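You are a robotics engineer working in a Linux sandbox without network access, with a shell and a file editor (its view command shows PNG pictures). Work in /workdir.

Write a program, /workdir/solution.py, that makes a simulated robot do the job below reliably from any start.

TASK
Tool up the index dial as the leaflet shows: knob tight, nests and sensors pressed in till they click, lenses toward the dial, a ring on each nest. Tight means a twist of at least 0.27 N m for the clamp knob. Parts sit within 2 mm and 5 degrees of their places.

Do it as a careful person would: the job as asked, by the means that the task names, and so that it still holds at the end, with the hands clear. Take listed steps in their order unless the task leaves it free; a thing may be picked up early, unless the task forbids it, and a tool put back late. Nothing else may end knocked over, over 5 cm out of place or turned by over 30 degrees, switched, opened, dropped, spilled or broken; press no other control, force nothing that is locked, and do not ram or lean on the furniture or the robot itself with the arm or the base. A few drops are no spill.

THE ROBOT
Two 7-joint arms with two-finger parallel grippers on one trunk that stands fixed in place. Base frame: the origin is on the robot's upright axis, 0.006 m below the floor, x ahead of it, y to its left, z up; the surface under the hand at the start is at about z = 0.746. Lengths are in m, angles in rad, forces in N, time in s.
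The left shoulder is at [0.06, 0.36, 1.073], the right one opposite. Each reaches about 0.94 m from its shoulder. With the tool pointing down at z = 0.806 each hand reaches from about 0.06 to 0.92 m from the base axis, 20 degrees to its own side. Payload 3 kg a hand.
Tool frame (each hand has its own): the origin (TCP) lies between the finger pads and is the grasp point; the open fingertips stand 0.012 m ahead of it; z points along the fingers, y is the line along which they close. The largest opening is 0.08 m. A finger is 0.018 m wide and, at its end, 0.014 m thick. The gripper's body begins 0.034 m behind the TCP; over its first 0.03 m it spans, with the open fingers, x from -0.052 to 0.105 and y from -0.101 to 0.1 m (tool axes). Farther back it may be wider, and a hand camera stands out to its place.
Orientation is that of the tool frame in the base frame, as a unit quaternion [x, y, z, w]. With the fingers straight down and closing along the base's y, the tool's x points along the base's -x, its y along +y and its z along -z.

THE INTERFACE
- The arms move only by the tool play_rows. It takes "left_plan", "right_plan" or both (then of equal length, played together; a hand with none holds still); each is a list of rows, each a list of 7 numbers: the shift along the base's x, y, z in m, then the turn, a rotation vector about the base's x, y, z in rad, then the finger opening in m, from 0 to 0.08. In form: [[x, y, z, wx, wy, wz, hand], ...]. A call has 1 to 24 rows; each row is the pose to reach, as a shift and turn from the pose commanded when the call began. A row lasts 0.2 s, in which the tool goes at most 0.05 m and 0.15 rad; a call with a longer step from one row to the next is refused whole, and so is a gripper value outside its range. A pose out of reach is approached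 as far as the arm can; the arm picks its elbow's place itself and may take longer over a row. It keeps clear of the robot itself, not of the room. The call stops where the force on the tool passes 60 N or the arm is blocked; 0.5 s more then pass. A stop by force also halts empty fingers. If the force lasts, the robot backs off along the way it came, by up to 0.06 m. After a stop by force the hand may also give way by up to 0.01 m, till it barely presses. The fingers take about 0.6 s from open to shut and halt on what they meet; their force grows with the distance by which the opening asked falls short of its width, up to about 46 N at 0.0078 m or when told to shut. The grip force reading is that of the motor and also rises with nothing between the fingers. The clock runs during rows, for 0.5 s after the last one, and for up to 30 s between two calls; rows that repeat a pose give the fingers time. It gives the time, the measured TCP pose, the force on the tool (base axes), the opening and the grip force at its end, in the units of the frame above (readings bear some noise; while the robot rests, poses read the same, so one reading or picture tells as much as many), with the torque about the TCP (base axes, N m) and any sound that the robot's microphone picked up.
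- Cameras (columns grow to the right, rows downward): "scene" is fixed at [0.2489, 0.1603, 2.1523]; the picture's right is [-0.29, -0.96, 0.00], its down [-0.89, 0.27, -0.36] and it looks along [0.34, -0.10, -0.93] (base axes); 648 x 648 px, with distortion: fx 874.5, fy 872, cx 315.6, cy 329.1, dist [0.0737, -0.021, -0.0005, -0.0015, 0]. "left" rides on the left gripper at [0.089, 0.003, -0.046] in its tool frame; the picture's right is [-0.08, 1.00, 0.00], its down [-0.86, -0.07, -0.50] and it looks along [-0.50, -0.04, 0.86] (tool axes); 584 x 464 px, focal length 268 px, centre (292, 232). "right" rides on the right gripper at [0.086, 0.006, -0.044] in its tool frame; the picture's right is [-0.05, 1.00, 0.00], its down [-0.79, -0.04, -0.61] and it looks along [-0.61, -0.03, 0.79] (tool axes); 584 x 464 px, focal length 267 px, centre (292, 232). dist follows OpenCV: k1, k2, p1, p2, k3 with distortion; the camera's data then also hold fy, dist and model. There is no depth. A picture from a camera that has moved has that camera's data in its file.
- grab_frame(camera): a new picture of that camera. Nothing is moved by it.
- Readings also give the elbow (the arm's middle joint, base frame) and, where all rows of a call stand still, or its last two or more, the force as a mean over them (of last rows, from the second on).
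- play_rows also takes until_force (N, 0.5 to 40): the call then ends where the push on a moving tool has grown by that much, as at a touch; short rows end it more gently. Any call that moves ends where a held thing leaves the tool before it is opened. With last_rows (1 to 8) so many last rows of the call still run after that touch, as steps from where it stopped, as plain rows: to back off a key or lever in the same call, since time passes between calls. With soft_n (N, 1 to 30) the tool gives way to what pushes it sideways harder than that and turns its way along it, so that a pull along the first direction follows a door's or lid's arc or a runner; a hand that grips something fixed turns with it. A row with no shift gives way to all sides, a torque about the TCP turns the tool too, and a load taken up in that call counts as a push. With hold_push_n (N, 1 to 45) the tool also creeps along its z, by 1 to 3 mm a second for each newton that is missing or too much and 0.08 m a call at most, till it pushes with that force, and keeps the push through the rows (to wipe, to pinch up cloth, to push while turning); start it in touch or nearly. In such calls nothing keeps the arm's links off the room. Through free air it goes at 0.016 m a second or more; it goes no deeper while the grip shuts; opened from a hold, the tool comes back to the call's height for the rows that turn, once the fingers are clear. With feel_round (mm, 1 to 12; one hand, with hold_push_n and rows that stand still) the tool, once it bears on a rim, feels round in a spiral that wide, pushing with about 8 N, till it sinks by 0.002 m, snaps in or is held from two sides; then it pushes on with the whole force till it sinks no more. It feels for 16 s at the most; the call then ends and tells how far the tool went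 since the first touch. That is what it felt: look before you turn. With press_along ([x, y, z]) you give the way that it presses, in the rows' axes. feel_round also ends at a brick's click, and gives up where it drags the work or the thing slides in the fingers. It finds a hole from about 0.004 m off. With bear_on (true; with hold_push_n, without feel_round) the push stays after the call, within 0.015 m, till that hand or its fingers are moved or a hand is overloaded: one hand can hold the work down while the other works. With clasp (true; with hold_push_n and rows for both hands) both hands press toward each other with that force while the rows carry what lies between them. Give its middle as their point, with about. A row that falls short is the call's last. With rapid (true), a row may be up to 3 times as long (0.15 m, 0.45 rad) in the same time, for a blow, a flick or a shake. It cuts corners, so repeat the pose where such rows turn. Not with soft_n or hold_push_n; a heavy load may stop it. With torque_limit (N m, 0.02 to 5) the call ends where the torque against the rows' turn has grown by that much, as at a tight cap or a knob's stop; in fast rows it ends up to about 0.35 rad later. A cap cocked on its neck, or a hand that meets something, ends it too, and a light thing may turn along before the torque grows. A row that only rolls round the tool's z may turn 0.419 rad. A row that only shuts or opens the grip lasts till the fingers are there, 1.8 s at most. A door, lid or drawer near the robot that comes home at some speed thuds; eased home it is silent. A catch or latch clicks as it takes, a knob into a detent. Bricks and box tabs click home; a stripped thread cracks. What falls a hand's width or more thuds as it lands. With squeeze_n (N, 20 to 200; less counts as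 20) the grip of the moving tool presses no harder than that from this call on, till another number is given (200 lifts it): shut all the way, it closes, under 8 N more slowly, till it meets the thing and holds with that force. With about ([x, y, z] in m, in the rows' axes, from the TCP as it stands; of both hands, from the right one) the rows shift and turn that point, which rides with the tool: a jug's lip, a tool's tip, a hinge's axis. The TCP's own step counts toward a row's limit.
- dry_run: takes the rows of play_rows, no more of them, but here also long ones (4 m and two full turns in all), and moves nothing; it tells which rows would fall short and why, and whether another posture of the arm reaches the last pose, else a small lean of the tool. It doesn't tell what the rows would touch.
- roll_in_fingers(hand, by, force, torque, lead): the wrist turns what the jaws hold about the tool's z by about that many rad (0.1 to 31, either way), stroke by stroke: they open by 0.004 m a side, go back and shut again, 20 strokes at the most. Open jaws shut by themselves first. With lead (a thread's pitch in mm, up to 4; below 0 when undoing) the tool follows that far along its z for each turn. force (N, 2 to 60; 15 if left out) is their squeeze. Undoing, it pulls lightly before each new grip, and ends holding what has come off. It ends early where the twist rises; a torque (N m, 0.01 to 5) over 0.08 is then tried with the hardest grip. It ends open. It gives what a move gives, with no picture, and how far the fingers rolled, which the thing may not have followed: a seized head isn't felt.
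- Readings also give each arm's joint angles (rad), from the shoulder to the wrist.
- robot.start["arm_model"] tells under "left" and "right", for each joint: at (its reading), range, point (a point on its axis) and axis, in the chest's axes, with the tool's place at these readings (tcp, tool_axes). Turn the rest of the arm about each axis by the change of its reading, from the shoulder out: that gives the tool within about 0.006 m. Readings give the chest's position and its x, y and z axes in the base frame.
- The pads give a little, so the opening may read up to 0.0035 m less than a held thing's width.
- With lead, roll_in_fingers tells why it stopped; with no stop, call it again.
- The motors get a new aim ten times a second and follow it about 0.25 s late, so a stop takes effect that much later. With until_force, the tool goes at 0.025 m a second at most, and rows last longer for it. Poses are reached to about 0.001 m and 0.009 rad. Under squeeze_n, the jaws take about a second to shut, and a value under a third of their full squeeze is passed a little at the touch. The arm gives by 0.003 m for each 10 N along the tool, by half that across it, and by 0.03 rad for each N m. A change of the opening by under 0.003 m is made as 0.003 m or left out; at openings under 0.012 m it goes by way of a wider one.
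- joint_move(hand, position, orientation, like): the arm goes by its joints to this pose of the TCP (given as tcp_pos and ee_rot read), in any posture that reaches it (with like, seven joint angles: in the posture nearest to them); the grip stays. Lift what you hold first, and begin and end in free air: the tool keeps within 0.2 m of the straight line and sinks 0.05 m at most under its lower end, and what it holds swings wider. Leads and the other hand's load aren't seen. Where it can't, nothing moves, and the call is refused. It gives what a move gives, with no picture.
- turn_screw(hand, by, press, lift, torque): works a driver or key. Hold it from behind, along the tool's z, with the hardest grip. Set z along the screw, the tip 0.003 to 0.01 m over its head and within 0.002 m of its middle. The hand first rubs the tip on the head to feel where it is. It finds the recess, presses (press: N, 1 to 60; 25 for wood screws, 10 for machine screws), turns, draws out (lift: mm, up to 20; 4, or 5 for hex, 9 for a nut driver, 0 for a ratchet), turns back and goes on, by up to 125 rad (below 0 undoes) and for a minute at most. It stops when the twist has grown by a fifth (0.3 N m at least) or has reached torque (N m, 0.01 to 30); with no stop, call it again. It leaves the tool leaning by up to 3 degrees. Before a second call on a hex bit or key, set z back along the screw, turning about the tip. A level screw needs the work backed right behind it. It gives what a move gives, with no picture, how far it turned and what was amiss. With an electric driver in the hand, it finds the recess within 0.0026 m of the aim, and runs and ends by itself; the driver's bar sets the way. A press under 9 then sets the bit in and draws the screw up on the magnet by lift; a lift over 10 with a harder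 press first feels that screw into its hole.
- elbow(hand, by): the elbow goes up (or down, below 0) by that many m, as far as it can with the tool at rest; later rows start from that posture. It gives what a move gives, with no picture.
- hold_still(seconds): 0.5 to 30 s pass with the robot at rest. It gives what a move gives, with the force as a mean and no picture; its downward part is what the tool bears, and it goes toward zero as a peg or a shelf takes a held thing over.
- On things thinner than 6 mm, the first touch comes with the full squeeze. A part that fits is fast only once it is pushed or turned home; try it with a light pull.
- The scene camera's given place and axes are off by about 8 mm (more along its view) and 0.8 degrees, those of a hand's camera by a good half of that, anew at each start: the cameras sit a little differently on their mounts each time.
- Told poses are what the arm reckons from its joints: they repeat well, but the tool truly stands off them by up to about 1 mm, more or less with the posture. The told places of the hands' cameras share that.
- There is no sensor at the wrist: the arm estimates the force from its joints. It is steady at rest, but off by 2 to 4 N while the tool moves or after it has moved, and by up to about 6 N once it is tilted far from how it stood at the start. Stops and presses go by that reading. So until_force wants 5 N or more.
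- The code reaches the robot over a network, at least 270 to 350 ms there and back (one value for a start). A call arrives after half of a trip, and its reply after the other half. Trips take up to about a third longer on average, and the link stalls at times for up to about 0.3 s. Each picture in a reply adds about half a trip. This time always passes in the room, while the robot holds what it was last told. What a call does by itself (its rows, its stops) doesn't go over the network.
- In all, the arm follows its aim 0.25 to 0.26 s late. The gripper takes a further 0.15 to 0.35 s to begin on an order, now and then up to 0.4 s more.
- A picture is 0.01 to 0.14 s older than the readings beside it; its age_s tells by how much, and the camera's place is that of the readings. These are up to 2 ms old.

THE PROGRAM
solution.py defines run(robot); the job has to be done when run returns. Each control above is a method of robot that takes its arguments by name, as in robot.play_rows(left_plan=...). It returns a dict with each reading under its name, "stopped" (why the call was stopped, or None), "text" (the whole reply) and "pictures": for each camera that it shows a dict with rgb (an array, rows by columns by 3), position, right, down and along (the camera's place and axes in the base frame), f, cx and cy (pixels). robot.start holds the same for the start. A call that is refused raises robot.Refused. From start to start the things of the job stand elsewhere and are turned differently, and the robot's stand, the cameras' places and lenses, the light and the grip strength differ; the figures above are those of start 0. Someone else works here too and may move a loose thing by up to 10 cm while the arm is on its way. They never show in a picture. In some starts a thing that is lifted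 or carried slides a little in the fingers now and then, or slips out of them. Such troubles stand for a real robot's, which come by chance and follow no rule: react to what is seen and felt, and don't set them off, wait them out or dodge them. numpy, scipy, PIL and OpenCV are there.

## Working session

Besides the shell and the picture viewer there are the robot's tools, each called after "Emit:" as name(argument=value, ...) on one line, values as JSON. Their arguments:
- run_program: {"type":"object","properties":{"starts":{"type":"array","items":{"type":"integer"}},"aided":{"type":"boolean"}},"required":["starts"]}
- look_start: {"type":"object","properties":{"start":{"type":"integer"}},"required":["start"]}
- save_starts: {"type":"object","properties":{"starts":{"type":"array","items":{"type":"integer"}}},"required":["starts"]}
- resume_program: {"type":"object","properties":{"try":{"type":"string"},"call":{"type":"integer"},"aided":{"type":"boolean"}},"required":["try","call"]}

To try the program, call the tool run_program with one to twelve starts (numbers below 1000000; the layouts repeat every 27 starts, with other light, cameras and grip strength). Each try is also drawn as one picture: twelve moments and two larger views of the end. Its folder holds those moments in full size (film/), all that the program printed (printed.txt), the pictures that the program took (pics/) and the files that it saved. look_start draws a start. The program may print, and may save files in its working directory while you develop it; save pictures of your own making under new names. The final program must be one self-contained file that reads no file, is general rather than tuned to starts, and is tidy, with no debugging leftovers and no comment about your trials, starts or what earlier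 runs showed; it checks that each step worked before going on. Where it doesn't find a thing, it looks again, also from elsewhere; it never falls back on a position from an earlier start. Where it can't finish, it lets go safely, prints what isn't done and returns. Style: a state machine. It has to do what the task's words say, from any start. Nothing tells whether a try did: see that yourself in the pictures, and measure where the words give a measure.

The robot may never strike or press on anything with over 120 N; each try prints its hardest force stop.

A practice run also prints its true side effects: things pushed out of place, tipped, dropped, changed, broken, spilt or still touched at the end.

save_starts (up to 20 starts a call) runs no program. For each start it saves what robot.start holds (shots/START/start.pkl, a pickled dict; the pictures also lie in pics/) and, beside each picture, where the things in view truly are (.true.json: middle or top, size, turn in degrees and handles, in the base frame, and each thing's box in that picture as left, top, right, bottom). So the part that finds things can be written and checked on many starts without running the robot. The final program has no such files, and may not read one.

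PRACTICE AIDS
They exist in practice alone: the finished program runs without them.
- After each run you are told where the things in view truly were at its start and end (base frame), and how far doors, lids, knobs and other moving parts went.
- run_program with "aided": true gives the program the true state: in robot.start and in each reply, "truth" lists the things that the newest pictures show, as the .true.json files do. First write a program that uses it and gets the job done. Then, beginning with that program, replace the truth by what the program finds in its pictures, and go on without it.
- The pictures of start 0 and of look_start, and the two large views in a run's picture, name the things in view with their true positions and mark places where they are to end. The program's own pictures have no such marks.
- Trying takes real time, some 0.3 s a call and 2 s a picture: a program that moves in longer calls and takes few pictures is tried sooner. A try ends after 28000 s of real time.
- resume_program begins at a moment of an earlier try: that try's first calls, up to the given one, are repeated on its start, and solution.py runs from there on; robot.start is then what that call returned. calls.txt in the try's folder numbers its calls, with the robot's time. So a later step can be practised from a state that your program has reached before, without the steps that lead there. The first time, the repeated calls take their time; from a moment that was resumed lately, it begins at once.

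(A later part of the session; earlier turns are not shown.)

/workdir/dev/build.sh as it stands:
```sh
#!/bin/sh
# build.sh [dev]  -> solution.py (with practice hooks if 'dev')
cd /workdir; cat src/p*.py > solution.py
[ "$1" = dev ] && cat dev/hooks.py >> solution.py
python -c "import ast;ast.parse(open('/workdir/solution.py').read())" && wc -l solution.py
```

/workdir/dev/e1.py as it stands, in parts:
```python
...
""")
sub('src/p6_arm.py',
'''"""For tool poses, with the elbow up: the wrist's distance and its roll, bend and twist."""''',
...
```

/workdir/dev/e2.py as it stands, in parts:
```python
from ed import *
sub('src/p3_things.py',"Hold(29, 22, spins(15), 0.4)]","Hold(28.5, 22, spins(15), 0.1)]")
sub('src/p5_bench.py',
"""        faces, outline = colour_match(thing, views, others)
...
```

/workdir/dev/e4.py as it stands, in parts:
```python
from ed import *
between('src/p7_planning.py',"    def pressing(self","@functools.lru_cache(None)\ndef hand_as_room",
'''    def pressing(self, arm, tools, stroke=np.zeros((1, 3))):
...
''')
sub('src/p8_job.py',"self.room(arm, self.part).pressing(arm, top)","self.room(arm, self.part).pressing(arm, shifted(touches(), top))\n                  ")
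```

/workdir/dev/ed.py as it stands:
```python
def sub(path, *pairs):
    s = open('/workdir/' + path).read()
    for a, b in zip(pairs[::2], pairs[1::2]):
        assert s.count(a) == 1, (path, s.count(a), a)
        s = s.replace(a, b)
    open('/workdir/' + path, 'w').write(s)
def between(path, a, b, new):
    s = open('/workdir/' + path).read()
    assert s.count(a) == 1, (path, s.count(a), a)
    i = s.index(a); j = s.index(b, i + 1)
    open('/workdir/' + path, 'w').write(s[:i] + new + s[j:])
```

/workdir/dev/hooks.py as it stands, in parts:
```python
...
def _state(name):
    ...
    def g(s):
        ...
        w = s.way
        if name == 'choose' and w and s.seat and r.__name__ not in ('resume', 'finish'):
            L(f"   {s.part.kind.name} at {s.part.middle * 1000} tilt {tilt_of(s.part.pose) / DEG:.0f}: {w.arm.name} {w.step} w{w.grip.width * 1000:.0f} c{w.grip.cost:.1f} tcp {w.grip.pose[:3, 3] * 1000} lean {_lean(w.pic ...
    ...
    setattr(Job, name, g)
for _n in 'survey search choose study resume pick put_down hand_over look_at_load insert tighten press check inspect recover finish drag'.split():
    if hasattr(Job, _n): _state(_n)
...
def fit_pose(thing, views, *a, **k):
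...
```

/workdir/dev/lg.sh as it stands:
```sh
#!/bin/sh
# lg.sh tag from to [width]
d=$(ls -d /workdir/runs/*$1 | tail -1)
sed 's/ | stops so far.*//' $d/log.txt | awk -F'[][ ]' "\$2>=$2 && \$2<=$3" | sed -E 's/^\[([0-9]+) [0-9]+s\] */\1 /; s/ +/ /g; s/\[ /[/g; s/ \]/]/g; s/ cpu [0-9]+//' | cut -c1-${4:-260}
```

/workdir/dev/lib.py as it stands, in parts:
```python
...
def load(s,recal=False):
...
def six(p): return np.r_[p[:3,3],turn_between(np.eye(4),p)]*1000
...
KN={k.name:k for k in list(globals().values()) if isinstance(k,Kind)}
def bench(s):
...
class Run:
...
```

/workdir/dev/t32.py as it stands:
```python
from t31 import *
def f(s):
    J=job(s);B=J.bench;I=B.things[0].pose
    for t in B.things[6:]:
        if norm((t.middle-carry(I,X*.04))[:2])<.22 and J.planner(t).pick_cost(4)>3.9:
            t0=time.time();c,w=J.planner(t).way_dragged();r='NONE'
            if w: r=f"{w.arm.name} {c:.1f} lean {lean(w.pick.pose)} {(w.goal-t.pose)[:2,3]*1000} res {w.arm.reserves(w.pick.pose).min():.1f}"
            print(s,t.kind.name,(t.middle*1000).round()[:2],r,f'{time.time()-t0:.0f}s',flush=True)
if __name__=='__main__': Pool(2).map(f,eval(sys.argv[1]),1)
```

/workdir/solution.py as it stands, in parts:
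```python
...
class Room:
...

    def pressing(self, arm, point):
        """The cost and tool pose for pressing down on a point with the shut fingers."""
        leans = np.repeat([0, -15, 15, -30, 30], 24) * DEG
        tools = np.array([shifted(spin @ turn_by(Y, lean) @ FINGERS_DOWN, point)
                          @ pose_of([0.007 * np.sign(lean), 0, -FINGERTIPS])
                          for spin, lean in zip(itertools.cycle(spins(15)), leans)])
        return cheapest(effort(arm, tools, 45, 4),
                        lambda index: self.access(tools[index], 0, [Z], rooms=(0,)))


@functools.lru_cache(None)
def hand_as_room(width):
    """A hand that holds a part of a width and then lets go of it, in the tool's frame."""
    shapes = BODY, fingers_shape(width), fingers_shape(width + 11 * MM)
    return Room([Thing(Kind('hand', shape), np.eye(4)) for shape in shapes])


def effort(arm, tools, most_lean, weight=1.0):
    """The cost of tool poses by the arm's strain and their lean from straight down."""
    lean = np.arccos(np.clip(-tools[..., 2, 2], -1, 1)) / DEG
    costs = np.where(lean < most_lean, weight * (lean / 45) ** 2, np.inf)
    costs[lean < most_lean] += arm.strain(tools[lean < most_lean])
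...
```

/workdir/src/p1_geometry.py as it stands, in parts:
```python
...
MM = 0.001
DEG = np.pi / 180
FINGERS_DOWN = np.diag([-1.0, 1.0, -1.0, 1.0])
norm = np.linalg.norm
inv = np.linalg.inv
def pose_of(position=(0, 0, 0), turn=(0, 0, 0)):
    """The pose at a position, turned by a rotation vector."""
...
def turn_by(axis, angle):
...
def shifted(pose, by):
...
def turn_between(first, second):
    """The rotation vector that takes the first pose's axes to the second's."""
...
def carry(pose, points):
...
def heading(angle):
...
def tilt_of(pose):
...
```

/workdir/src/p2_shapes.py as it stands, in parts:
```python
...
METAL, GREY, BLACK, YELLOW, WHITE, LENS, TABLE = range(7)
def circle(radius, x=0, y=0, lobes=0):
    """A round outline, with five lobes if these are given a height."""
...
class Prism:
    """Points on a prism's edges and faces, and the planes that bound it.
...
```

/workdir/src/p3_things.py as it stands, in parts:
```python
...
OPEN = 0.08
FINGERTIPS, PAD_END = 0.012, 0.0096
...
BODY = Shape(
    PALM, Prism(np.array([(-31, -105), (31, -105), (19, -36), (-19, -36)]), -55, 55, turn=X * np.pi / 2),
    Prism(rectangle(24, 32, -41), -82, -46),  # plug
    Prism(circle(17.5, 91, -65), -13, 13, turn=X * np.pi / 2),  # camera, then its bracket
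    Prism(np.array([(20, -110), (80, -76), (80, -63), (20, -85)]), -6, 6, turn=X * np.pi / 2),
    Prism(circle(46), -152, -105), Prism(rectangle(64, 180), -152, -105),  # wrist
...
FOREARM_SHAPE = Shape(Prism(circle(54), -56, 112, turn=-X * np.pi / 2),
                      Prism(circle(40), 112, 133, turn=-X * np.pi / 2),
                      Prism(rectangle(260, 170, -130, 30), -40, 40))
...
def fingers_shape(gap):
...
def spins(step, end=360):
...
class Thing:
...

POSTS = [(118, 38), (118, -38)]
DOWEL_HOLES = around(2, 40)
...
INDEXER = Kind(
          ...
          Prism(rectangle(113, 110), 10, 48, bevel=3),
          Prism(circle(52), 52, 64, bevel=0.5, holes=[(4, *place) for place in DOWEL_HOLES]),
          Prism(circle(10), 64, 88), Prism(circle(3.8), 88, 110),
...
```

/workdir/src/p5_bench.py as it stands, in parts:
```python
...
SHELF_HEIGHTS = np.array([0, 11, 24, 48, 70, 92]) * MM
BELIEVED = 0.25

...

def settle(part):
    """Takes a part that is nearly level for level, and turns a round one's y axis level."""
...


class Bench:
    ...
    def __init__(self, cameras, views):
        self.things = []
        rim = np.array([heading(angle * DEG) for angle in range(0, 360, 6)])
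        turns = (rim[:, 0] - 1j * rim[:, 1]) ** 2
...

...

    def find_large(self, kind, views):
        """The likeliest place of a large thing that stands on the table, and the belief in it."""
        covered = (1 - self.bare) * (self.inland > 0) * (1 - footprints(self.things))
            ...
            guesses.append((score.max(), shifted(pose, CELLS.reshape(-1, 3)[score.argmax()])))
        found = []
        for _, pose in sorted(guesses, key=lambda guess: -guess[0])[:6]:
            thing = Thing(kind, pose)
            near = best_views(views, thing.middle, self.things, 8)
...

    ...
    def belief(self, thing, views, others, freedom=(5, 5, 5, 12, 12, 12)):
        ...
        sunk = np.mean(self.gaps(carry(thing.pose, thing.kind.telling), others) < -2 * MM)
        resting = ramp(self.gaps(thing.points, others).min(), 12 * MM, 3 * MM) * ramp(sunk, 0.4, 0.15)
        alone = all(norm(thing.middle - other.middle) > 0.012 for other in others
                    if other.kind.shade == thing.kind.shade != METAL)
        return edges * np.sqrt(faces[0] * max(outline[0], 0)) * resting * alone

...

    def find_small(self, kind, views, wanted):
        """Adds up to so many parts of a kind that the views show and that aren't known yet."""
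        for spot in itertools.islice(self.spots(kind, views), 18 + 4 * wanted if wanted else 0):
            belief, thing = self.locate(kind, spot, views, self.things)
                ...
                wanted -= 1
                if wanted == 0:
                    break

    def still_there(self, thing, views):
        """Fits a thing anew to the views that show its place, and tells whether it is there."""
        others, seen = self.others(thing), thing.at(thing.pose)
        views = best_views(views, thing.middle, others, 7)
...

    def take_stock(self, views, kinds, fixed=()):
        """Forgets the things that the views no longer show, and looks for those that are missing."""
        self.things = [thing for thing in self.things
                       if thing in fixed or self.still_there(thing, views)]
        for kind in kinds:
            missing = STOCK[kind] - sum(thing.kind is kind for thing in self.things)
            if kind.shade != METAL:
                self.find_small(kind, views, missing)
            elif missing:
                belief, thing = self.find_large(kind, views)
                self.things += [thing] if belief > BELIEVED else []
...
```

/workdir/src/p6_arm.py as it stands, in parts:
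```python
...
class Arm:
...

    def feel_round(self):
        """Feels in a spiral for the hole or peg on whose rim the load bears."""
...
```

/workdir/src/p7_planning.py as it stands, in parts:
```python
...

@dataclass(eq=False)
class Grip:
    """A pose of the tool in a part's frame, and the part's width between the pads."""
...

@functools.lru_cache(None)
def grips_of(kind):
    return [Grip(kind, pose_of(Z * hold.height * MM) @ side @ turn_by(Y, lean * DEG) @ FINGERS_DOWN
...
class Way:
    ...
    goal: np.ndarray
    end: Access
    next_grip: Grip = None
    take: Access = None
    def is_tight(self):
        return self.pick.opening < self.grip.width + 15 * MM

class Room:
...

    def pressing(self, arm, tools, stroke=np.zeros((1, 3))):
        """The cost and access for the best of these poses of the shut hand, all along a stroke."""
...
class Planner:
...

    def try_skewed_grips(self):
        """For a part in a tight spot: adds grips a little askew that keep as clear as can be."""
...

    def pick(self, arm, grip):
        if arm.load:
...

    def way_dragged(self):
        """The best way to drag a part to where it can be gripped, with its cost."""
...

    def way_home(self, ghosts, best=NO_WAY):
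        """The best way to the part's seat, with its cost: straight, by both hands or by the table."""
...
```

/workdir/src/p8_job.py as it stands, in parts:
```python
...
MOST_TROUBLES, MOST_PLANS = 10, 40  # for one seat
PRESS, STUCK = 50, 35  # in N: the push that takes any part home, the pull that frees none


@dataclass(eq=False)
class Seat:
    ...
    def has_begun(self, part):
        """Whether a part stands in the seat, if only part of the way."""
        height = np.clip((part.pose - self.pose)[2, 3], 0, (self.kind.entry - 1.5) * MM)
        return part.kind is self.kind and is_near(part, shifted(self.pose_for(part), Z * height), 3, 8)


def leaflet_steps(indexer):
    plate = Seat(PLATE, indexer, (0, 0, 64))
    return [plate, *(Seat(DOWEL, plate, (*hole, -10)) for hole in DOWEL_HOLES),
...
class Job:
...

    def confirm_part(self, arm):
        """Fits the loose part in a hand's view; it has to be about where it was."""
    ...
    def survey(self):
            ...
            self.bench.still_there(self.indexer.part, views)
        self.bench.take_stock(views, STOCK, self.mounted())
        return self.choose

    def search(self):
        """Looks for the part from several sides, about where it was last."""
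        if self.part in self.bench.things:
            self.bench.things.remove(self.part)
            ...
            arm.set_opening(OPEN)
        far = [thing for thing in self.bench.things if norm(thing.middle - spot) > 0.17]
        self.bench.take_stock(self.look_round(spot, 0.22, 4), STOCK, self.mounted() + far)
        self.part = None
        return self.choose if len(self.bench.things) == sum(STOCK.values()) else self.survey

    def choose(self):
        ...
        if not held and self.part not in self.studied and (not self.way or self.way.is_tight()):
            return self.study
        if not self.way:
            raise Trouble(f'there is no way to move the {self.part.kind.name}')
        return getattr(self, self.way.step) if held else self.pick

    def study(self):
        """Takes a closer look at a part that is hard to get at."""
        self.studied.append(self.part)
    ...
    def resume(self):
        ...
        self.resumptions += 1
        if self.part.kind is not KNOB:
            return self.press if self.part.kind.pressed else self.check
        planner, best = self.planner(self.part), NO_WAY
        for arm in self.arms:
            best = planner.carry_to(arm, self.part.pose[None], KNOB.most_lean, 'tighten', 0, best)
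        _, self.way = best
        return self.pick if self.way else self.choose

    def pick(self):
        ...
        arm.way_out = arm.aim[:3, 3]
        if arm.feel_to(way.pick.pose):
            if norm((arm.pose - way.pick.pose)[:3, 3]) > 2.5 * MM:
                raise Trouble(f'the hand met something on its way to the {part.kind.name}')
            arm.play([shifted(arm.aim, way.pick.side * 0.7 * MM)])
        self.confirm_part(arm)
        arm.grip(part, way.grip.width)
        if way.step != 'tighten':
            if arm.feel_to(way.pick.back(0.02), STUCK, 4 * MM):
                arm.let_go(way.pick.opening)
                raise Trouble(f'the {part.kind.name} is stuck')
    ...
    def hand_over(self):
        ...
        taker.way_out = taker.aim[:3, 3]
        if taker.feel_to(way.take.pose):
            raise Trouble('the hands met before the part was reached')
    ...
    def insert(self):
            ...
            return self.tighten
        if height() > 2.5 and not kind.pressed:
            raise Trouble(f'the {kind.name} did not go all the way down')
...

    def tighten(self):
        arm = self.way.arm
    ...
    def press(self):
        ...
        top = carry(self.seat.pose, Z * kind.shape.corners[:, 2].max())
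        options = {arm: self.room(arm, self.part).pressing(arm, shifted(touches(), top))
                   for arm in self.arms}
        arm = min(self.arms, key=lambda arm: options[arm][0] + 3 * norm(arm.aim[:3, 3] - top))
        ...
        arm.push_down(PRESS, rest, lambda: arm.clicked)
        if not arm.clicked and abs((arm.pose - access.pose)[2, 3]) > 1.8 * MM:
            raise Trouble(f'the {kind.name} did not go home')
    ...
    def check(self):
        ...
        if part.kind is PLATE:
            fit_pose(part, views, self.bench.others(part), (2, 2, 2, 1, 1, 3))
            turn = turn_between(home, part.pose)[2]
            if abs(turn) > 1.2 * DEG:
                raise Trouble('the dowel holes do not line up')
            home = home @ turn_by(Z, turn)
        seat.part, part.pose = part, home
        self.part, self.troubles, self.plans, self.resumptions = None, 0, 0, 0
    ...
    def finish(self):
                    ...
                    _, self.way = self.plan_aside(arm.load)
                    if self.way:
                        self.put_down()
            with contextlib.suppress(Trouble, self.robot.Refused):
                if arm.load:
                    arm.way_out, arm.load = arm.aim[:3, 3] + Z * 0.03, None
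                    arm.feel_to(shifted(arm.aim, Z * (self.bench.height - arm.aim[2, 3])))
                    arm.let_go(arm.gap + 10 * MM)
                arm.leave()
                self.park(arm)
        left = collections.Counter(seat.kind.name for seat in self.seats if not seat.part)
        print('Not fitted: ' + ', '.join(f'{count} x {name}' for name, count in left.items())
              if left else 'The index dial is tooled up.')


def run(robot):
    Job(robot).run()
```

```bash
cd /workdir/dev; cat > e5.py <<'E'
from ed import *
between('src/p7_planning.py',"    def pressing(self","@functools.lru_cache(None)\ndef hand_as_room",
'''    def pressing(self, arm, point):
        """The cost and access for pressing down on a point with the shut fingers."""
        leans = np.repeat([0, -15, 15, -30, 30], 24) * DEG
        tools = np.array([shifted(spin @ turn_by(Y, lean) @ FINGERS_DOWN, point)
                          @ pose_of([0.007 * np.sign(lean), 0, -FINGERTIPS])
                          for spin, lean in zip(itertools.cycle(spins(15)), leans)])
        return cheapest(effort(arm, tools, 45, 4),
                        lambda index: self.reach(arm, tools[index], 0, [Z], rooms=(0,)))

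    def tightness(self, arm, tool, opening, *more_margins):
        """How little an arm has to spare at a tool pose; below 0 where it has something."""
        fingers, forearm = fingers_shape(opening), arm.forearm_at(tool)
        margins = np.array([
            self.clearance(fingers, tool, 0.01) / 2, self.headroom(fingers, tool) / 1.2,
            self.clearance(BODY, tool, 0.02) / 4, self.headroom(BODY, tool) / 4,
            (self.clearance(FOREARM_SHAPE, forearm, 0.03) - FOREARM_MARGIN) / 3,
            arm.reserves(tool).min() * 1.5 * MM, *more_margins]) / MM
        return np.log(np.exp(-2 * np.maximum(margins, -20)).sum()) + arm.distrust(tool)


''')
sub('src/p7_planning.py',"@dataclass(eq=False)\nclass Grip:",'''def descend(judge, choice):
    """Tries small changes to numbers between -1 and 1, and gives the cheapest (cost, result)."""
    best, chance = judge(choice), np.random.default_rng(0)
    for stride in np.geomspace(0.6, 0.04, 180):
        trial = np.clip(choice + stride * chance.normal(size=len(choice)), -1, 1)
        outcome = judge(trial)
        if outcome[0] < best[0]:
            best, choice = outcome, trial
    return best


@dataclass(eq=False)
class Grip:''',
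"        return self.pick.opening < self.grip.width + 15 * MM","        return not self.grip or self.pick.opening < self.grip.width + 15 * MM",
"    end: Access\n","    end: Access = None\n")
between('src/p7_planning.py',"    def try_skewed_grips(self","    def pick(self",
'''    def skewed(self, arm, grip, skew):
        """How tight a grip is when it is set a little askew, and that grip."""
        points = self.kind.shape.points
        pose = grip.pose @ pose_of(*np.reshape(skew * SKEWS, (2, 3)))
        square, (x, y, z) = carry(inv(grip.pose), points)[:, 1], carry(inv(pose), points).T
        held = (abs(x) < 6.5 * MM) & (abs(abs(square) - grip.width / 2) < MM)
        if self.kind.is_round:
            held &= abs(square) > 0.97 * norm(points[:, :2], axis=1)
        bite = min(PAD_END - z[held & (square * side > 0)].min(initial=1) for side in (1, -1))
        width = 2 * abs(y[(abs(x) < 9 * MM) & (abs(z) < FINGERTIPS)]).max(initial=0)
        cost = 0.15 * skew @ skew + self.room.tightness(
            arm, self.part.pose @ pose, width + 5 * MM,
            (bite - 2 * MM) / 2.5, (1.4 * grip.width - width) / 3)
        return cost, Grip(self.kind, pose, width, 2 + max(cost, -3) / 2)

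    def try_skewed_grips(self):
        """For a part in a tight spot: adds grips a little askew that keep as clear as can be."""
        square = np.zeros(6)
        for arm in self.arms:
            grips = self.starts[arm][0]
            judges = [functools.partial(self.skewed, arm, grip)
                      for grip in grips[::1 + 6 * (len(grips) > 700)]]
            judges.sort(key=lambda judge: judge(square)[0])
            found = [descend(judge, square) for judge in judges[:8] + judges[8:40:4]]
            self.grips += [grip for cost, grip in found if cost < 0.5]
            self.starts[arm] = self.first_grips(arm)

''')
between('src/p7_planning.py',"    def way_dragged(self","    def way_home(self",
'''    def fingertip_on_top(self, arm):
        """The least tight pose of an open hand with one fingertip on the part, with its cost."""
        def judge(choice):
            lean, spin, finger, place = choice[:2], choice[2], np.sign(choice[3]), choice[4:]
            tool = pose_of(turn=[*lean * 1.2, 0]) @ turn_by(Z, spin * np.pi) @ FINGERS_DOWN
            tip = np.sign(tool[2, :2]) * [7 * MM, 5 * MM] + [0, finger * (OPEN / 2 + 7 * MM)]
            spot = top[norm(top[:, :2] - place * self.kind.shape.radius, axis=1).argmin()]
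            tool = shifted(tool @ pose_of([*tip, -FINGERTIPS]), middle + 0.65 * spot)
            return self.room.tightness(arm, tool, OPEN) + 60 * norm(spot) + 0.5 * lean @ lean, tool

        points = self.part.points
        top = points[points[:, 2] > points[:, 2].max() - MM]
        top, middle = top - top.mean(0), top.mean(0)
        choices = sorted(np.random.default_rng(0).uniform(-1, 1, (4000, 6)),
                         key=lambda choice: judge(choice)[0])
        return min((descend(judge, choice) for choice in choices[:30]), key=lambda pair: pair[0])

    def way_dragged(self):
        """The best way to drag the part to where it can be gripped, with its cost."""
        def work_out(index):
            arm, tool, stroke = options[index]
            for shift in np.linspace(stroke, 0, 8, endpoint=False):
                if (self.room.clearance(self.kind.shape, shifted(self.part.pose, shift), MM) < 0
                        or self.room.tightness(arm, shifted(tool, shift), OPEN) > -0.5):
                    return NO_WAY
            there = copy.copy(self)
            there.part = self.part.at(shifted(self.part.pose, stroke))
            there.starts = {other: there.first_grips(other) for other in self.arms}
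            return there.pick_cost(), Way(arm, None, Access(tool, OPEN, Z), 'drag', there.part.pose)

        touches = {arm: self.fingertip_on_top(arm) for arm in self.arms}
        strokes = [length * heading(angle * DEG)
                   for length in (0.04, 0.08, 0.12, 0.16) for angle in range(0, 360, 10)]
        options = [(arm, tool, stroke) for arm, (_, tool) in touches.items()
                   if self.room.tightness(arm, tool, OPEN) < -0.5
                   for stroke in strokes if self.bench.is_inland(self.part.middle + stroke)]
        return cheapest([touches[arm][0] + 8 * norm(stroke) for arm, _, stroke in options], work_out)

''')
sub('src/p5_bench.py',"    def find_large(self",'''    def is_inland(self, point):
        cell = np.clip((point - CELLS[0, 0])[:2] / CELL, 0, np.array(self.inland.shape) - 1)
        return self.inland[tuple(cell.astype(int))] > 0.05

    def find_large(self''')
sub('src/p8_job.py',"self.room(arm, self.part).pressing(arm, shifted(touches(), top))\n                  ","self.room(arm, self.part).pressing(arm, top)")
E
python e5.py; time python t32.py "[65,54,55,57,59,61,63,79]"
```

```text
65 sensor [865. -16.] left 2.2 lean 63 [  0. 160.] res 1.3 49s
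54 sensor [841. -70.] right -7.2 lean 32 [ -6.95 -39.39] res 4.4 56s
55 nest [876. -38.] right -5.3 lean 51 [-27.36 -75.18] res 2.7 50s
57 sensor [645. -25.] NONE 48s
57 nest [863.  50.] left -4.7 lean 45 [-13.68  37.59] res 2.7 56s
59 sensor [ 424. -142.] left -7.9 lean 30 [ 13.89 -78.78] res 5.2 61s
61 sensor [392.  31.] right -7.9 lean 13 [ 6.95 39.39] res 5.1 43s
63 sensor [616. -48.] NONE 66s
79 sensor [582.  56.] NONE 49s
real	4m33.666s
user	8m33.754s
sys	0m1.209s
```

```bash
cd /workdir/dev; cat > e6.py <<'E'
from ed import *
sub('src/p7_planning.py',
"            return self.room.tightness(arm, tool, OPEN) + 60 * norm(spot) + 0.5 * lean @ lean, tool",
"            tightness = max(self.room.tightness(arm, tool, OPEN), -3)\n            return tightness + 40 * norm(spot) + 0.5 * lean @ lean, tool",
"        return not self.grip or self.pick.opening","        return self.pick.opening")
sub('src/p6_arm.py',
"    def feel_round(self):",'''    def feel_in(self, access):
        """Goes in to an access's pose, with a second try after a touch. Tells whether it got there."""
        for force in (TOUCH, TOUCH + 4):
            if not self.feel_to(access.pose, force):
                return True
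            if norm((self.pose - access.pose)[:3, 3]) < 2.5 * MM:
                self.play([shifted(self.aim, access.side * 0.7 * MM)])
                return True
        return False

    def feel_round(self):''')
sub('src/p5_bench.py',
"""        found = []
        for _, pose in sorted(guesses, key=lambda guess: -guess[0])[:6]:
""","""        poses = [pose for _, pose in sorted(guesses, key=lambda guess: -guess[0])[:6]]
        poses += [shifted(thing.pose, Z * FLANGE * MM) @ spin for thing in self.things
                  if thing.kind is INDEXER and kind is PLATE for spin in spins(10, 180)]
        found = []
        for pose in poses:
""",
'''"""The likeliest place of a large thing that stands on the table, and the belief in it."""''','''"""The likeliest place of a large thing, and the belief in it."""''',
"""                if wanted == 0:
                    break
""","""                if wanted == 0:
                    return
            else:
                doubts.append((belief, spot))
        self.doubts += [spot for _, spot in sorted(doubts, key=lambda doubt: -doubt[0])[:wanted + 1]]
""",
"""        for spot in itertools.islice(self.spots""","""        doubts = []
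        for spot in itertools.islice(self.spots""",
'''        """Forgets the things that the views no longer show, and looks for those that are missing."""
''','''        """Forgets the things that the views no longer show, and looks for those that are missing.

        The doubts are then the places where the parts that are still missing are likeliest to be.
        """
        self.doubts = []
''',
"        self.things = []\n","        self.things, self.doubts = [], []\n",
"    def is_inland(self",'''    def is_complete(self):
        """Whether all parts of the job are known."""
        count = collections.Counter(thing.kind for thing in self.things)
        return all(count[kind] == STOCK[kind] for kind in STOCK if kind.holds)

    def is_inland(self''')
sub('src/p3_things.py',"POSTS = [","FLANGE = 64\nPOSTS = [","Prism(circle(52), 52, 64,","Prism(circle(52), 52, FLANGE,")
sub('src/p8_job.py',"(0, 0, 64))","(0, 0, FLANGE))",
"""        self.bench.take_stock(views, STOCK, self.mounted())
        return self.choose
""",'''        self.bench.take_stock(views, STOCK, self.mounted())
        for spot in self.bench.doubts[:4]:
            if not self.bench.is_complete():
                self.restock_round(spot, 0.19)
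        return self.choose if self.bench.is_complete() or self.surveys > 2 else self.survey
''',
"""        far = [thing for thing in self.bench.things if norm(thing.middle - spot) > 0.17]
        self.bench.take_stock(self.look_round(spot, 0.22, 4), STOCK, self.mounted() + far)
        self.part = None
        return self.choose if len(self.bench.things) == sum(STOCK.values()) else self.survey
""","""        self.restock_round(spot, 0.22)
        self.part = None
        return self.choose if self.bench.is_complete() else self.survey
""",
"    def confirm_part(self",'''    def restock_round(self, spot, distance):
        far = [thing for thing in self.bench.things if norm(thing.middle - spot) > 0.17]
        self.bench.take_stock(self.look_round(spot, distance, 4), STOCK, self.mounted() + far)

    def confirm_part(self''',
"""            return self.study
        if not self.way:
            raise Trouble(f'there is no way to move the {self.part.kind.name}')
        return getattr(self, self.way.step) if held else self.pick
""","""            return self.study
        if not held:
            return self.pick if self.way else self.drag
        if not self.way:
            raise Trouble(f'there is no place for the {self.part.kind.name}')
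        return getattr(self, self.way.step)
""",
"""        if self.part.kind is not KNOB:
            return self.press if self.part.kind.pressed else self.check
""","""        step = IN_PLACE.get(self.part.kind)
        if not step:
            return self.press if self.part.kind.pressed else self.check
""",
"KNOB.most_lean, 'tighten', 0, best)","self.part.kind.most_lean, step, 0, best)",
"        return self.pick if self.way else self.choose\n",'''        if self.way:
            return self.pick
        return self.check if self.part.kind is PLATE else self.choose

    def drag(self):
        """Draws a part that can't be gripped to a better place, under one fingertip."""
        _, way = self.planner(self.part).way_dragged()
        if not way:
            raise Trouble(f'there is no way to move the {self.part.kind.name}')
        arm, stroke = way.arm, (way.goal - self.part.pose)[:3, 3]
        self.park(self.other[arm])
        arm.set_opening(OPEN)
        self.move(arm, way.pick.back(0.012))
        arm.way_out = arm.aim[:3, 3]
        if not arm.feel_to(way.pick.back(-8 * MM), pace=MM):
            raise Trouble(f'the {self.part.kind.name} was not felt')
        arm.play([shifted(arm.aim, -Z * 2.5 * MM)])
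        arm.feel_to(shifted(arm.aim, stroke), 25)
        arm.way_out = arm.aim[:3, 3] + Z * 0.03
        arm.leave()
        self.part.pose = way.goal
        return self.search
''',
"""        if arm.feel_to(way.pick.pose):
            if norm((arm.pose - way.pick.pose)[:3, 3]) > 2.5 * MM:
                raise Trouble(f'the hand met something on its way to the {part.kind.name}')
            arm.play([shifted(arm.aim, way.pick.side * 0.7 * MM)])
""","""        if not arm.feel_in(way.pick):
            raise Trouble(f'the hand met something on its way to the {part.kind.name}')
""",
"""        if way.step != 'tighten':
            if arm.feel_to(way.pick.back(0.02), STUCK, 4 * MM):
""","""        if way.step not in IN_PLACE.values():
            if all(arm.feel_to(way.pick.back(0.02), STUCK, 4 * MM) for _ in range(2)):
""",
"        if taker.feel_to(way.take.pose):","        if not taker.feel_in(way.take):",
"height() > 2.5 and not kind.pressed","height() > 4.5 and not kind.pressed",
"> 1.8 * MM:","> 3.5 * MM:",
"    def tighten(self):",'''    def line_up(self):
        """Turns the plate on its spigot till its dowel holes lie over those of the flange."""
        arm, part = self.way.arm, self.part
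        for _ in range(4):
            turn = turn_between(part.pose, self.seat.pose_for(part))[2]
            if abs(turn) > 0.2 * DEG:
                arm.play(arm.path(pose_of(part.middle, Z * turn) @ shifted(arm.aim, -part.middle)))
        arm.let_go(self.way.pick.opening)
        arm.leave()
        return self.check

    def tighten(self):''',
"""            fit_pose(part, views, self.bench.others(part), (2, 2, 2, 1, 1, 3))
            turn = turn_between(home, part.pose)[2]
            if abs(turn) > 1.2 * DEG:
                raise Trouble('the dowel holes do not line up')
            home = home @ turn_by(Z, turn)
""","""            fit_pose(part, views, self.bench.others(part), (2, 2, 2, 1, 1, 3))
            turn = turn_between(home, part.pose)[2]
            part.pose = home = home @ turn_by(Z, turn)
            if abs(turn) > (0.6 + 0.3 * self.resumptions) * DEG:
                return self.resume
""",
"the pull that frees none\n","the pull that frees none\nIN_PLACE = {PLATE: 'line_up', KNOB: 'tighten'}  # the states that turn a part in its seat\n",
"""        height = np.clip((part.pose - self.pose)[2, 3], 0, (self.kind.entry - 1.5) * MM)
        return part.kind is self.kind and is_near(part, shifted(self.pose_for(part), Z * height), 3, 8)
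""","""        height = np.clip((part.pose - self.pose)[2, 3], 0, (self.kind.entry - self.kind.lead_in) * MM)
        return part.kind is self.kind and is_near(part, shifted(self.pose_for(part), Z * height), 4, 8)
""")
sub('dev/hooks.py',"finish drag'","finish drag line_up'","r.__name__ not in ('resume', 'finish')","r.__name__ not in ('resume', 'finish', 'drag')")
E
python e6.py; cd ..; grep -n "no way to move" runs/015_start74/log.txt; dev/lg.sh 015_start74 150 215 180 | grep -v elbow | head -60
```

```text
124:[226 484s] !! TROUBLE Trouble('there is no way to move the dowel')
150 == check dowel
151 base_shift dial plate v[33] share 0.50 col 0.93 moved [0.5 0.9 1.1] [0. -0. -0.2] est-true [0.6 2. 1.3] tilt 0.0/0
151 is_seated dowel v[33] share 0.59 col 0.98 moved [0.1 0.1 0.2] [0.1 -0.1 0.] est-true [0.8 1.8 1.5] tilt 0.1/0
151 is_seated dowel v[33] share 0.26 col 0.95 moved [0. -0.1 -0.1] [0.1 0. 0.] est-true [0.7 1.6 5.2] tilt 0.1/0
151 is_seated dowel v[33] share 0.20 col 0.87 moved [0.1 -0.1 0.] [0.1 0.1 0.] est-true [0.8 1.6 9.4] tilt 0.2/0
151 == choose
151 dowel at [456.3 270.7 760.] tilt 0: right insert w14 c0.1 tcp [0. 0. 33.] lean 0,0 open 34 to [506.9 -75.4 794.2]
151 == pick dowel
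155 confirm_part dowel v[34] share 0.66 col 0.96 moved [-0.8 2.9 0.3] [0. -0. 0.] est-true [-0.5 3.6 1.3] tilt 0.0/0
157 feel_to False lag [0.5 -0.1 0.] F [1.2 0.1 0.2] gap 33.9
158 confirm_part dowel v[35] share 0.64 col 0.97 moved [-0. 0.6 0.3] [-0. 0. 0.] est-true [-0.6 4.2 1.6] tilt 0.1/0
159 grip lag [0.5 -0.1 0.2] F [0.9 0.2 0.] gap 13.0
160 feel_to False lag [0.4 0. -0.2] F [1.5 0.2 -0.4] gap 13.0
161 == insert dowel
164 refit_load dowel v[36] share 0.56 col 0.95 moved [-0.7 -0.5 -0.6] [0. -0.1 0.] est-true [1.7 2.7 0.3] tilt 0.3/1
164 load best 0.68 off plan [0.5 0.2] est-true [1.7 2.7 0.3] tilt 0.3/1
164 base_shift dial plate v[36] share 0.51 col 0.91 moved [-0.3 1. 0.5] [0. -0. -0.2] est-true [-0.2 2.2 0.7] tilt 0.0/0
166 feel_to True rel [0.7 1.5 14.5] lag [0.8 0.6 0.] F [0. 0.4 -2.4] gap 13.0
182 push_down rel [1.2 1.5 0.] lag [0.3 0.7 0.1] F [1.1 1.8 -4.6] gap 13.0 42.1(0,-0,5) 40.8(3,2,8) 40.5(2,1,12) 38.9(1,0,15) 37.8(-0,-0,18) 35.4(2,0,17) 35.4(2,1,21) 32.0(2,1,18) 
184 == press dowel
188 feel_to True rel [0.3 0.8 51.6] lag [0.3 0.8 0.] F [0.8 0. 0.4] gap 0.0
195 push_down rel [-0. -0.1 51.9] lag [0.3 -0.1 0.6] F [0.2 1. 2.9] gap 0.0 45.7(1,1,9) 45.6(1,1,19) 45.6(-0,1,28) 45.5(-0,2,37) 45.5(-0,0,47) 45.5(-1,2,52) 46.1(0,1,3)
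195 !! TROUBLE Trouble('the dowel did not go home')
195 == recover dowel
198 == search dowel
213 stock 24 z 0.7402
213 == choose
213 == study dowel
```

```bash
cd /workdir/dev; cat > t35.py <<'E'
from lib import *
R=Run('015_start74')
for q in R.D['snaps']:
    if 195<=q[0]<300:
        J=R.at(q[0]);s=J.seat
        print(q[0],q[1],[(((t.middle-Thing(s.kind,s.pose).middle)*1000),round(tilt_of(t.pose)/DEG),s.has_begun(t)) for t in J.bench.things if t.kind is DOWEL and norm(t.middle-s.pose[:3,3])<.05])
print([six(c.error) for c in R.C.values()])
E
python t35.py; grep -E "(left|right) (insert|put_down|hand_over)|confirm_part" ../runs/015_start74/log.txt | sed -E 's/.*at (\[[^]]*\]).*: (left|right).*/\n\2 \1/; s/.*est-true (\[[^]]*\]).*/\1/' | tr '\n' ' ' | sed -E 's/(left|right)/\n\1/g; s/ +/ /g' | sort | cut -c1-100
```

```text
195 recover [(array([1.17, 1.56, 0.02]), 0, np.True_)]
198 search [(array([1.17, 1.56, 0.02]), 0, np.True_)]
213 choose [(array([ 23.03, -33.33, -19.36]), 0, np.False_)]
213 study [(array([ 23.03, -33.33, -19.36]), 0, np.False_)]
226 choose [(array([ 23.03, -33.33, -19.36]), 0, np.False_)]
226 recover [(array([ 23.03, -33.33, -19.36]), 0, np.False_)]
228 search [(array([ 23.03, -33.33, -19.36]), 0, np.False_)]
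242 choose [(array([ 0.31, -0.84,  0.9 ]), 0, np.True_)]
242 resume [(array([ 0.31, -0.84,  0.9 ]), 0, np.True_)]
242 press [(array([ 0.31, -0.84,  0.9 ]), 0, np.True_)]
253 check [(array([ 0.31, -0.84,  0.9 ]), 0, np.True_)]
254 choose [(array([-39.85,  -3.49, -21.4 ]), 0, False), (array([ 39.85,   3.49, -21.4 ]), 0, False)]
254 pick [(array([-39.85,  -3.49, -21.4 ]), 0, False), (array([ 39.85,   3.49, -21.4 ]), 0, False)]
264 insert [(array([-39.85,  -3.49, -21.4 ]), 0, False), (array([ 39.85,   3.49, -21.4 ]), 0, False)]
274 check [(array([-39.85,  -3.49, -21.4 ]), 0, False), (array([ 39.85,   3.49, -21.4 ]), 0, False)]
275 choose [(array([-38.45,  -3.36, -40.55]), 0, False), (array([ 41.25,   3.61, -40.55]), 0, False)]
275 pick [(array([-38.45,  -3.36, -40.55]), 0, False), (array([ 41.25,   3.61, -40.55]), 0, False)]
286 insert [(array([-38.45,  -3.36, -40.55]), 0, False), (array([ 41.25,   3.61, -40.55]), 0, False)]
288 look_at_load [(array([-38.45,  -3.36, -40.55]), 0, False), (array([ 41.25,   3.61, -40.55]), 0, False)]
294 choose [(array([-38.45,  -3.36, -40.55]), 0, False), (array([ 41.25,   3.61, -40.55]), 0, False)]
294 insert [(array([-38.45,  -3.36, -40.55]), 0, False), (array([ 41.25,   3.61, -40.55]), 0, False)]
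[array([ 2.15, -1.01, -2.54,  2.6 , 10.79,  0.37]), array([-3.09, -2.57, -1.2 , -1.06,  2.09, -4.48])]
 
left [ 555.6 -238.5 759.7] [0.2 0.2 0.8] [ 0. -0.1 0.9] 
left [ 589.2 -299.6 841.3] 
left [329.8 -74.7 757.1] [-0. 0.4 0.2] 
left [330.4 -73.3 757.4] [ 0.5 -0.1 0.4] 
left [467.8 -79.4 876.2] 
left [526.9 370.8 754.6] [ 0.8 -0.5 0.6] [ 0.8 -0.6 0.5] 
left [588.8 223.5 841.4] 
right [ 346.1 -161.4 757.7] [69 178s] confirm_part nest v[20] share 0.47 col 0.97 moved [0.7 0.7 0.1
right [ 358.2 -386.7 757. ] [557 1336s] confirm_part nest v[106] share 0.46 col 0.98 moved [ 0.2 -1.
right [ 406.3 -452.7 756.5] [ 0.6 0.2 -0.4] [ 0.3 0.3 -0.2] 
right [ 516.3 -434.7 744.7] [0.2 0.4 0.5] [-0.3 0.2 0.4] 
right [ 559.7 -295.6 760. ] [-0. 0.5 1. ] [0. 0.3 0.7] 
right [ 564.4 -353.4 760.9] [0. 0.1 1.7] [-0.2 -0.2 1.1] 
right [ 615.1 -233.5 759.5] [0.2 0.1 0.5] [0.3 0. 0.4] 
right [ 619.3 -290.8 760.1] [-0.6 0.1 1.1] [-0.5 -0.4 0.7] 
right [ 624.2 -348.6 760.7] [-0.2 -0. 1.4] [-0.7 -0.7 0.9] 
right [ 642.1 -472.9 756.1] [ 0.1 0.2 -0.9] [ 0.3 0.2 -0.7] 
right [ 710.9 -389.3 757.6] [409 1057s] confirm_part nest v[80] share 0.51 col 0.97 moved [-1.9 -2. 
right [ 759.5 -302.4 757.4] [512 1254s] confirm_part nest v[98] share 0.43 col 0.97 moved [-0.3 -0.1
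right [324.7 -21.5 744.9] [-0.4 2.3 1. ] [-0.4 2.3 1. ] [2.3 1.3 0.7] 
right [375.2 28.6 759.4] [0.2 3.4 0.6] [-0.1 3.6 0.6] 
right [380. 263. 748.6] [-0.3 0.5 0.4] [-0.4 0.4 -0.1] 
right [380.1 262.6 749.4] 
right [381.3 346.3 749.3] [0. 1.4 1.4] [-0.2 1.2 1.6] 
right [456.3 270.7 760. ] [-0.5 3.6 1.3] [-0.6 4.2 1.6] 
right [524.1 -37.4 856.5] 
right [525.2 -38.7 884.9] 
right [534.6 130.2 753.1] [-0.5 2.5 1.9] [-0.5 2.1 2.3] 
```

```bash
cd /workdir/dev; cat > e7.py <<'E'
from ed import *
between('src/p5_bench.py',"    def find_small(self","    def still_there(self",
'''    def missing(self, kind):
        return STOCK[kind] - sum(thing.kind is kind for thing in self.things)

    def is_complete(self):
        """Whether all parts of the job are known."""
        return not any(self.missing(kind) for kind in STOCK if kind.holds)

    def find_small(self, kind, views):
        """Adds the missing parts of a kind that the views show, the surest first."""
        unsure = []
        for spot in itertools.islice(self.spots(kind, views), 18 + 4 * self.missing(kind)):
            belief, thing = self.locate(kind, spot, views, self.things)
            if belief > SURE:
                self.things.append(thing)
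            elif thing:
                unsure.append((belief, thing))
            if not self.missing(kind):
                return
        for belief, thing in sorted(unsure, key=lambda pair: -pair[0])[:2 * self.missing(kind)]:
            if self.missing(kind) and stands_alone(thing, self.things):
                (self.things if belief > BELIEVED else self.doubts).append(thing)

''')
s=open('/workdir/src/p5_bench.py').read()
a=s.index("    def is_complete(self):");b=s.index("    def is_inland(self");s=s[:a]+s[b:];open('/workdir/src/p5_bench.py','w').write(s)
sub('src/p5_bench.py',"BELIEVED = 0.25","BELIEVED, SURE = 0.25, 0.36",
"""        alone = all(norm(thing.middle - other.middle) > 0.012 for other in others
                    if other.kind.shade == thing.kind.shade != METAL)
""","",
"* resting * alone","* resting * stands_alone(thing, others)",
"ramp(sunk, 0.4, 0.15)","ramp(sunk, 0.3, 0.08)",
"def settle(part):",'''def stands_alone(part, others):
    """Whether a part isn't just another one of its shade, seen twice."""
    return all(norm(part.middle - other.middle) > 0.012
               for other in others if other.kind.shade == part.kind.shade)


def settle(part):''',
"""            missing = STOCK[kind] - sum(thing.kind is kind for thing in self.things)
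            if kind.shade != METAL:
                self.find_small(kind, views, missing)
            elif missing:
""","""            if kind.shade != METAL:
                self.find_small(kind, views)
            else:
""",
"        for kind in kinds:\n","        for kind in filter(self.missing, kinds):\n",
"The doubts are then the places where the parts that are still missing are likeliest to be.","The doubts are then the best guesses for the parts that are still missing.")
sub('src/p8_job.py',"""        for spot in self.bench.doubts[:4]:
            if not self.bench.is_complete():
                self.restock_round(spot, 0.19)
""","""        for doubt in self.bench.doubts[:4]:
            if self.bench.missing(doubt.kind):
                self.restock_round(doubt.middle, 0.19)
""")
E
python e7.py; cat > t13.py <<'E'
from lib import *
from multiprocessing import Pool
cv2.setNumThreads(1)
A=pickle.load(open('../data/all.pkl','rb'))
def f(s):
    V,B,T=bench(s);V=[v for v in V if v.tag!='hover'];t0=time.time();r=f'{s}';ims=[];log=[];loc=B.locate
    B.locate=lambda *a:(log.append(loc(*a)),log[-1])[1]
    for k,n in((RING,6),(SENSOR,2),(WASHER,1),(KNOB,1),(NEST,6),(DOWEL,2)):
        log.clear();B.find_small(k,V)
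        good=[q for q,t in log if t in B.things];bad=[0]+[q for q,t in log if t not in B.things and q and stands_alone(t,B.things)]
        r+=f' | {k.name[0]} {min(good+[1]):.2f} #{len(log)-len(good)} ({max(bad):.2f})'+'!'*(len(good)<n)
    err=[(min([norm(t.middle-Thing(KN[n],p).middle) for t in B.things if t.kind is KN[n]]+[1])*1000,n) for n,p in A[s]]
    return r+' e %.1f %s'%max(err)+f' {time.time()-t0:.0f}s'
for r in Pool(2).map(f,eval(sys.argv[1]),1): print(r)
E
time python t13.py "range(54,81)"
```

```text
54 | r 0.63 #0 (0.00) | s 0.37 #1 (0.06) | w 0.67 #0 (0.00) | k 0.57 #2 (0.17) | n 0.37 #1 (0.00) | d 0.53 #2 (0.04) e 0.0 washer 21s
55 | r 0.64 #0 (0.00) | s 0.40 #1 (0.06) | w 0.72 #0 (0.00) | k 0.61 #0 (0.00) | n 0.42 #4 (0.14) | d 0.52 #1 (0.07) e 0.0 washer 21s
56 | r 0.58 #0 (0.00) | s 0.54 #1 (0.05) | w 0.54 #0 (0.00) | k 0.63 #1 (0.14) | n 0.37 #2 (0.09) | d 0.56 #1 (0.00) e 0.0 washer 19s
57 | r 0.59 #0 (0.00) | s 0.44 #1 (0.05) | w 0.70 #0 (0.00) | k 0.57 #1 (0.12) | n 0.35 #36 (0.12) | d 0.60 #1 (0.00) e 0.0 washer 38s
58 | r 0.62 #0 (0.00) | s 0.50 #1 (0.06) | w 0.54 #0 (0.00) | k 0.63 #0 (0.00) | n 0.43 #0 (0.00) | d 0.63 #0 (0.00) e 0.0 washer 17s
59 | r 0.69 #0 (0.00) | s 0.53 #2 (0.07) | w 0.70 #0 (0.00) | k 0.52 #0 (0.00) | n 0.42 #0 (0.00) | d 0.52 #0 (0.00) e 0.0 washer 18s
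60 | r 0.63 #0 (0.00) | s 0.38 #0 (0.00) | w 0.47 #0 (0.00) | k 0.51 #0 (0.00) | n 0.43 #0 (0.00) | d 0.43 #2 (0.09) e 0.0 washer 16s
61 | r 0.65 #0 (0.00) | s 0.55 #1 (0.06) | w 0.64 #0 (0.00) | k 0.72 #0 (0.00) | n 0.44 #0 (0.00) | d 0.60 #8 (0.10) e 1.7 knob 20s
62 | r 0.59 #0 (0.00) | s 0.49 #1 (0.05) | w 0.51 #0 (0.00) | k 0.61 #0 (0.00) | n 0.43 #0 (0.00) | d 0.51 #8 (0.17) e 0.0 washer 20s
63 | r 0.69 #0 (0.00) | s 0.42 #1 (0.07) | w 0.63 #0 (0.00) | k 0.59 #0 (0.00) | n 0.35 #36 (0.10) | d 0.41 #1 (0.00) e 0.0 sensor 38s
64 | r 0.64 #0 (0.00) | s 0.56 #1 (0.06) | w 0.48 #0 (0.00) | k 0.57 #0 (0.00) | n 0.38 #0 (0.00) | d 0.46 #1 (0.04) e 0.0 washer 16s
65 | r 0.61 #0 (0.00) | s 0.46 #1 (0.08) | w 0.59 #0 (0.00) | k 0.66 #0 (0.00) | n 0.44 #0 (0.00) | d 0.60 #2 (0.08) e 0.0 washer 17s
66 | r 0.59 #0 (0.00) | s 0.45 #1 (0.06) | w 0.44 #0 (0.00) | k 0.47 #2 (0.16) | n 0.39 #2 (0.14) | d 0.51 #1 (0.03) e 0.0 washer 18s
67 | r 0.58 #0 (0.00) | s 0.42 #1 (0.07) | w 0.74 #0 (0.00) | k 0.62 #0 (0.00) | n 0.39 #18 (0.14) | d 0.66 #1 (0.00) e 0.0 washer 25s
68 | r 0.63 #0 (0.00) | s 0.56 #1 (0.06) | w 0.35 #7 (0.07) | k 0.61 #0 (0.00) | n 0.38 #0 (0.00) | d 0.57 #1 (0.00) e 0.0 sensor 17s
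69 | r 0.60 #0 (0.00) | s 0.47 #1 (0.05) | w 0.54 #0 (0.00) | k 0.57 #0 (0.00) | n 0.31 #36 (0.13) | d 0.51 #1 (0.00) e 0.0 washer 36s
70 | r 0.57 #1 (0.00) | s 0.46 #1 (0.05) | w 0.73 #0 (0.00) | k 0.64 #0 (0.00) | n 0.42 #3 (0.16) | d 0.63 #1 (0.05) e 0.0 washer 17s
71 | r 0.60 #0 (0.00) | s 0.43 #1 (0.07) | w 0.57 #0 (0.00) | k 0.57 #0 (0.00) | n 0.38 #1 (0.01) | d 0.59 #1 (0.10) e 0.0 washer 15s
72 | r 0.60 #0 (0.00) | s 0.42 #1 (0.06) | w 0.57 #0 (0.00) | k 0.57 #0 (0.00) | n 0.36 #8 (0.11) | d 0.49 #3 (0.08) e 0.0 washer 19s
73 | r 0.65 #0 (0.00) | s 0.55 #1 (0.06) | w 0.64 #0 (0.00) | k 0.71 #0 (0.00) | n 0.34 #36 (0.11) | d 0.60 #1 (0.08) e 0.0 sensor 33s
74 | r 0.59 #0 (0.00) | s 0.47 #1 (0.07) | w 0.67 #0 (0.00) | k 0.56 #0 (0.00) | n 0.37 #0 (0.00) | d 0.51 #0 (0.00) e 0.0 washer 14s
75 | r 0.60 #0 (0.00) | s 0.52 #0 (0.00) | w 0.53 #0 (0.00) | k 0.58 #0 (0.00) | n 0.41 #0 (0.00) | d 0.53 #1 (0.06) e 0.0 washer 14s
76 | r 0.57 #0 (0.00) | s 0.46 #1 (0.06) | w 0.51 #0 (0.00) | k 0.56 #0 (0.00) | n 0.41 #0 (0.00) | d 0.47 #0 (0.00) e 0.0 washer 15s
77 | r 0.64 #1 (0.20) | s 0.37 #1 (0.06) | w 0.62 #0 (0.00) | k 0.64 #0 (0.00) | n 0.36 #9 (0.09) | d 0.54 #1 (0.00) e 0.0 washer 21s
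78 | r 0.67 #0 (0.00) | s 0.47 #1 (0.05) | w 0.57 #0 (0.00) | k 0.65 #0 (0.00) | n 0.44 #0 (0.00) | d 0.60 #2 (0.07) e 0.0 washer 16s
79 | r 0.68 #0 (0.00) | s 0.44 #1 (0.06) | w 0.62 #0 (0.00) | k 0.64 #1 (0.15) | n 0.45 #0 (0.00) | d 0.56 #2 (0.00) e 0.0 washer 17s
80 | r 0.71 #0 (0.00) | s 0.50 #1 (0.06) | w 0.61 #0 (0.00) | k 0.65 #0 (0.00) | n 0.42 #0 (0.00) | d 0.55 #1 (0.03) e 0.0 knob 16s
real	5m10.798s
user	10m11.215s
sys	0m1.590s
```

```bash
cd /workdir; dev/build.sh dev
```

```text
2351 solution.py
```

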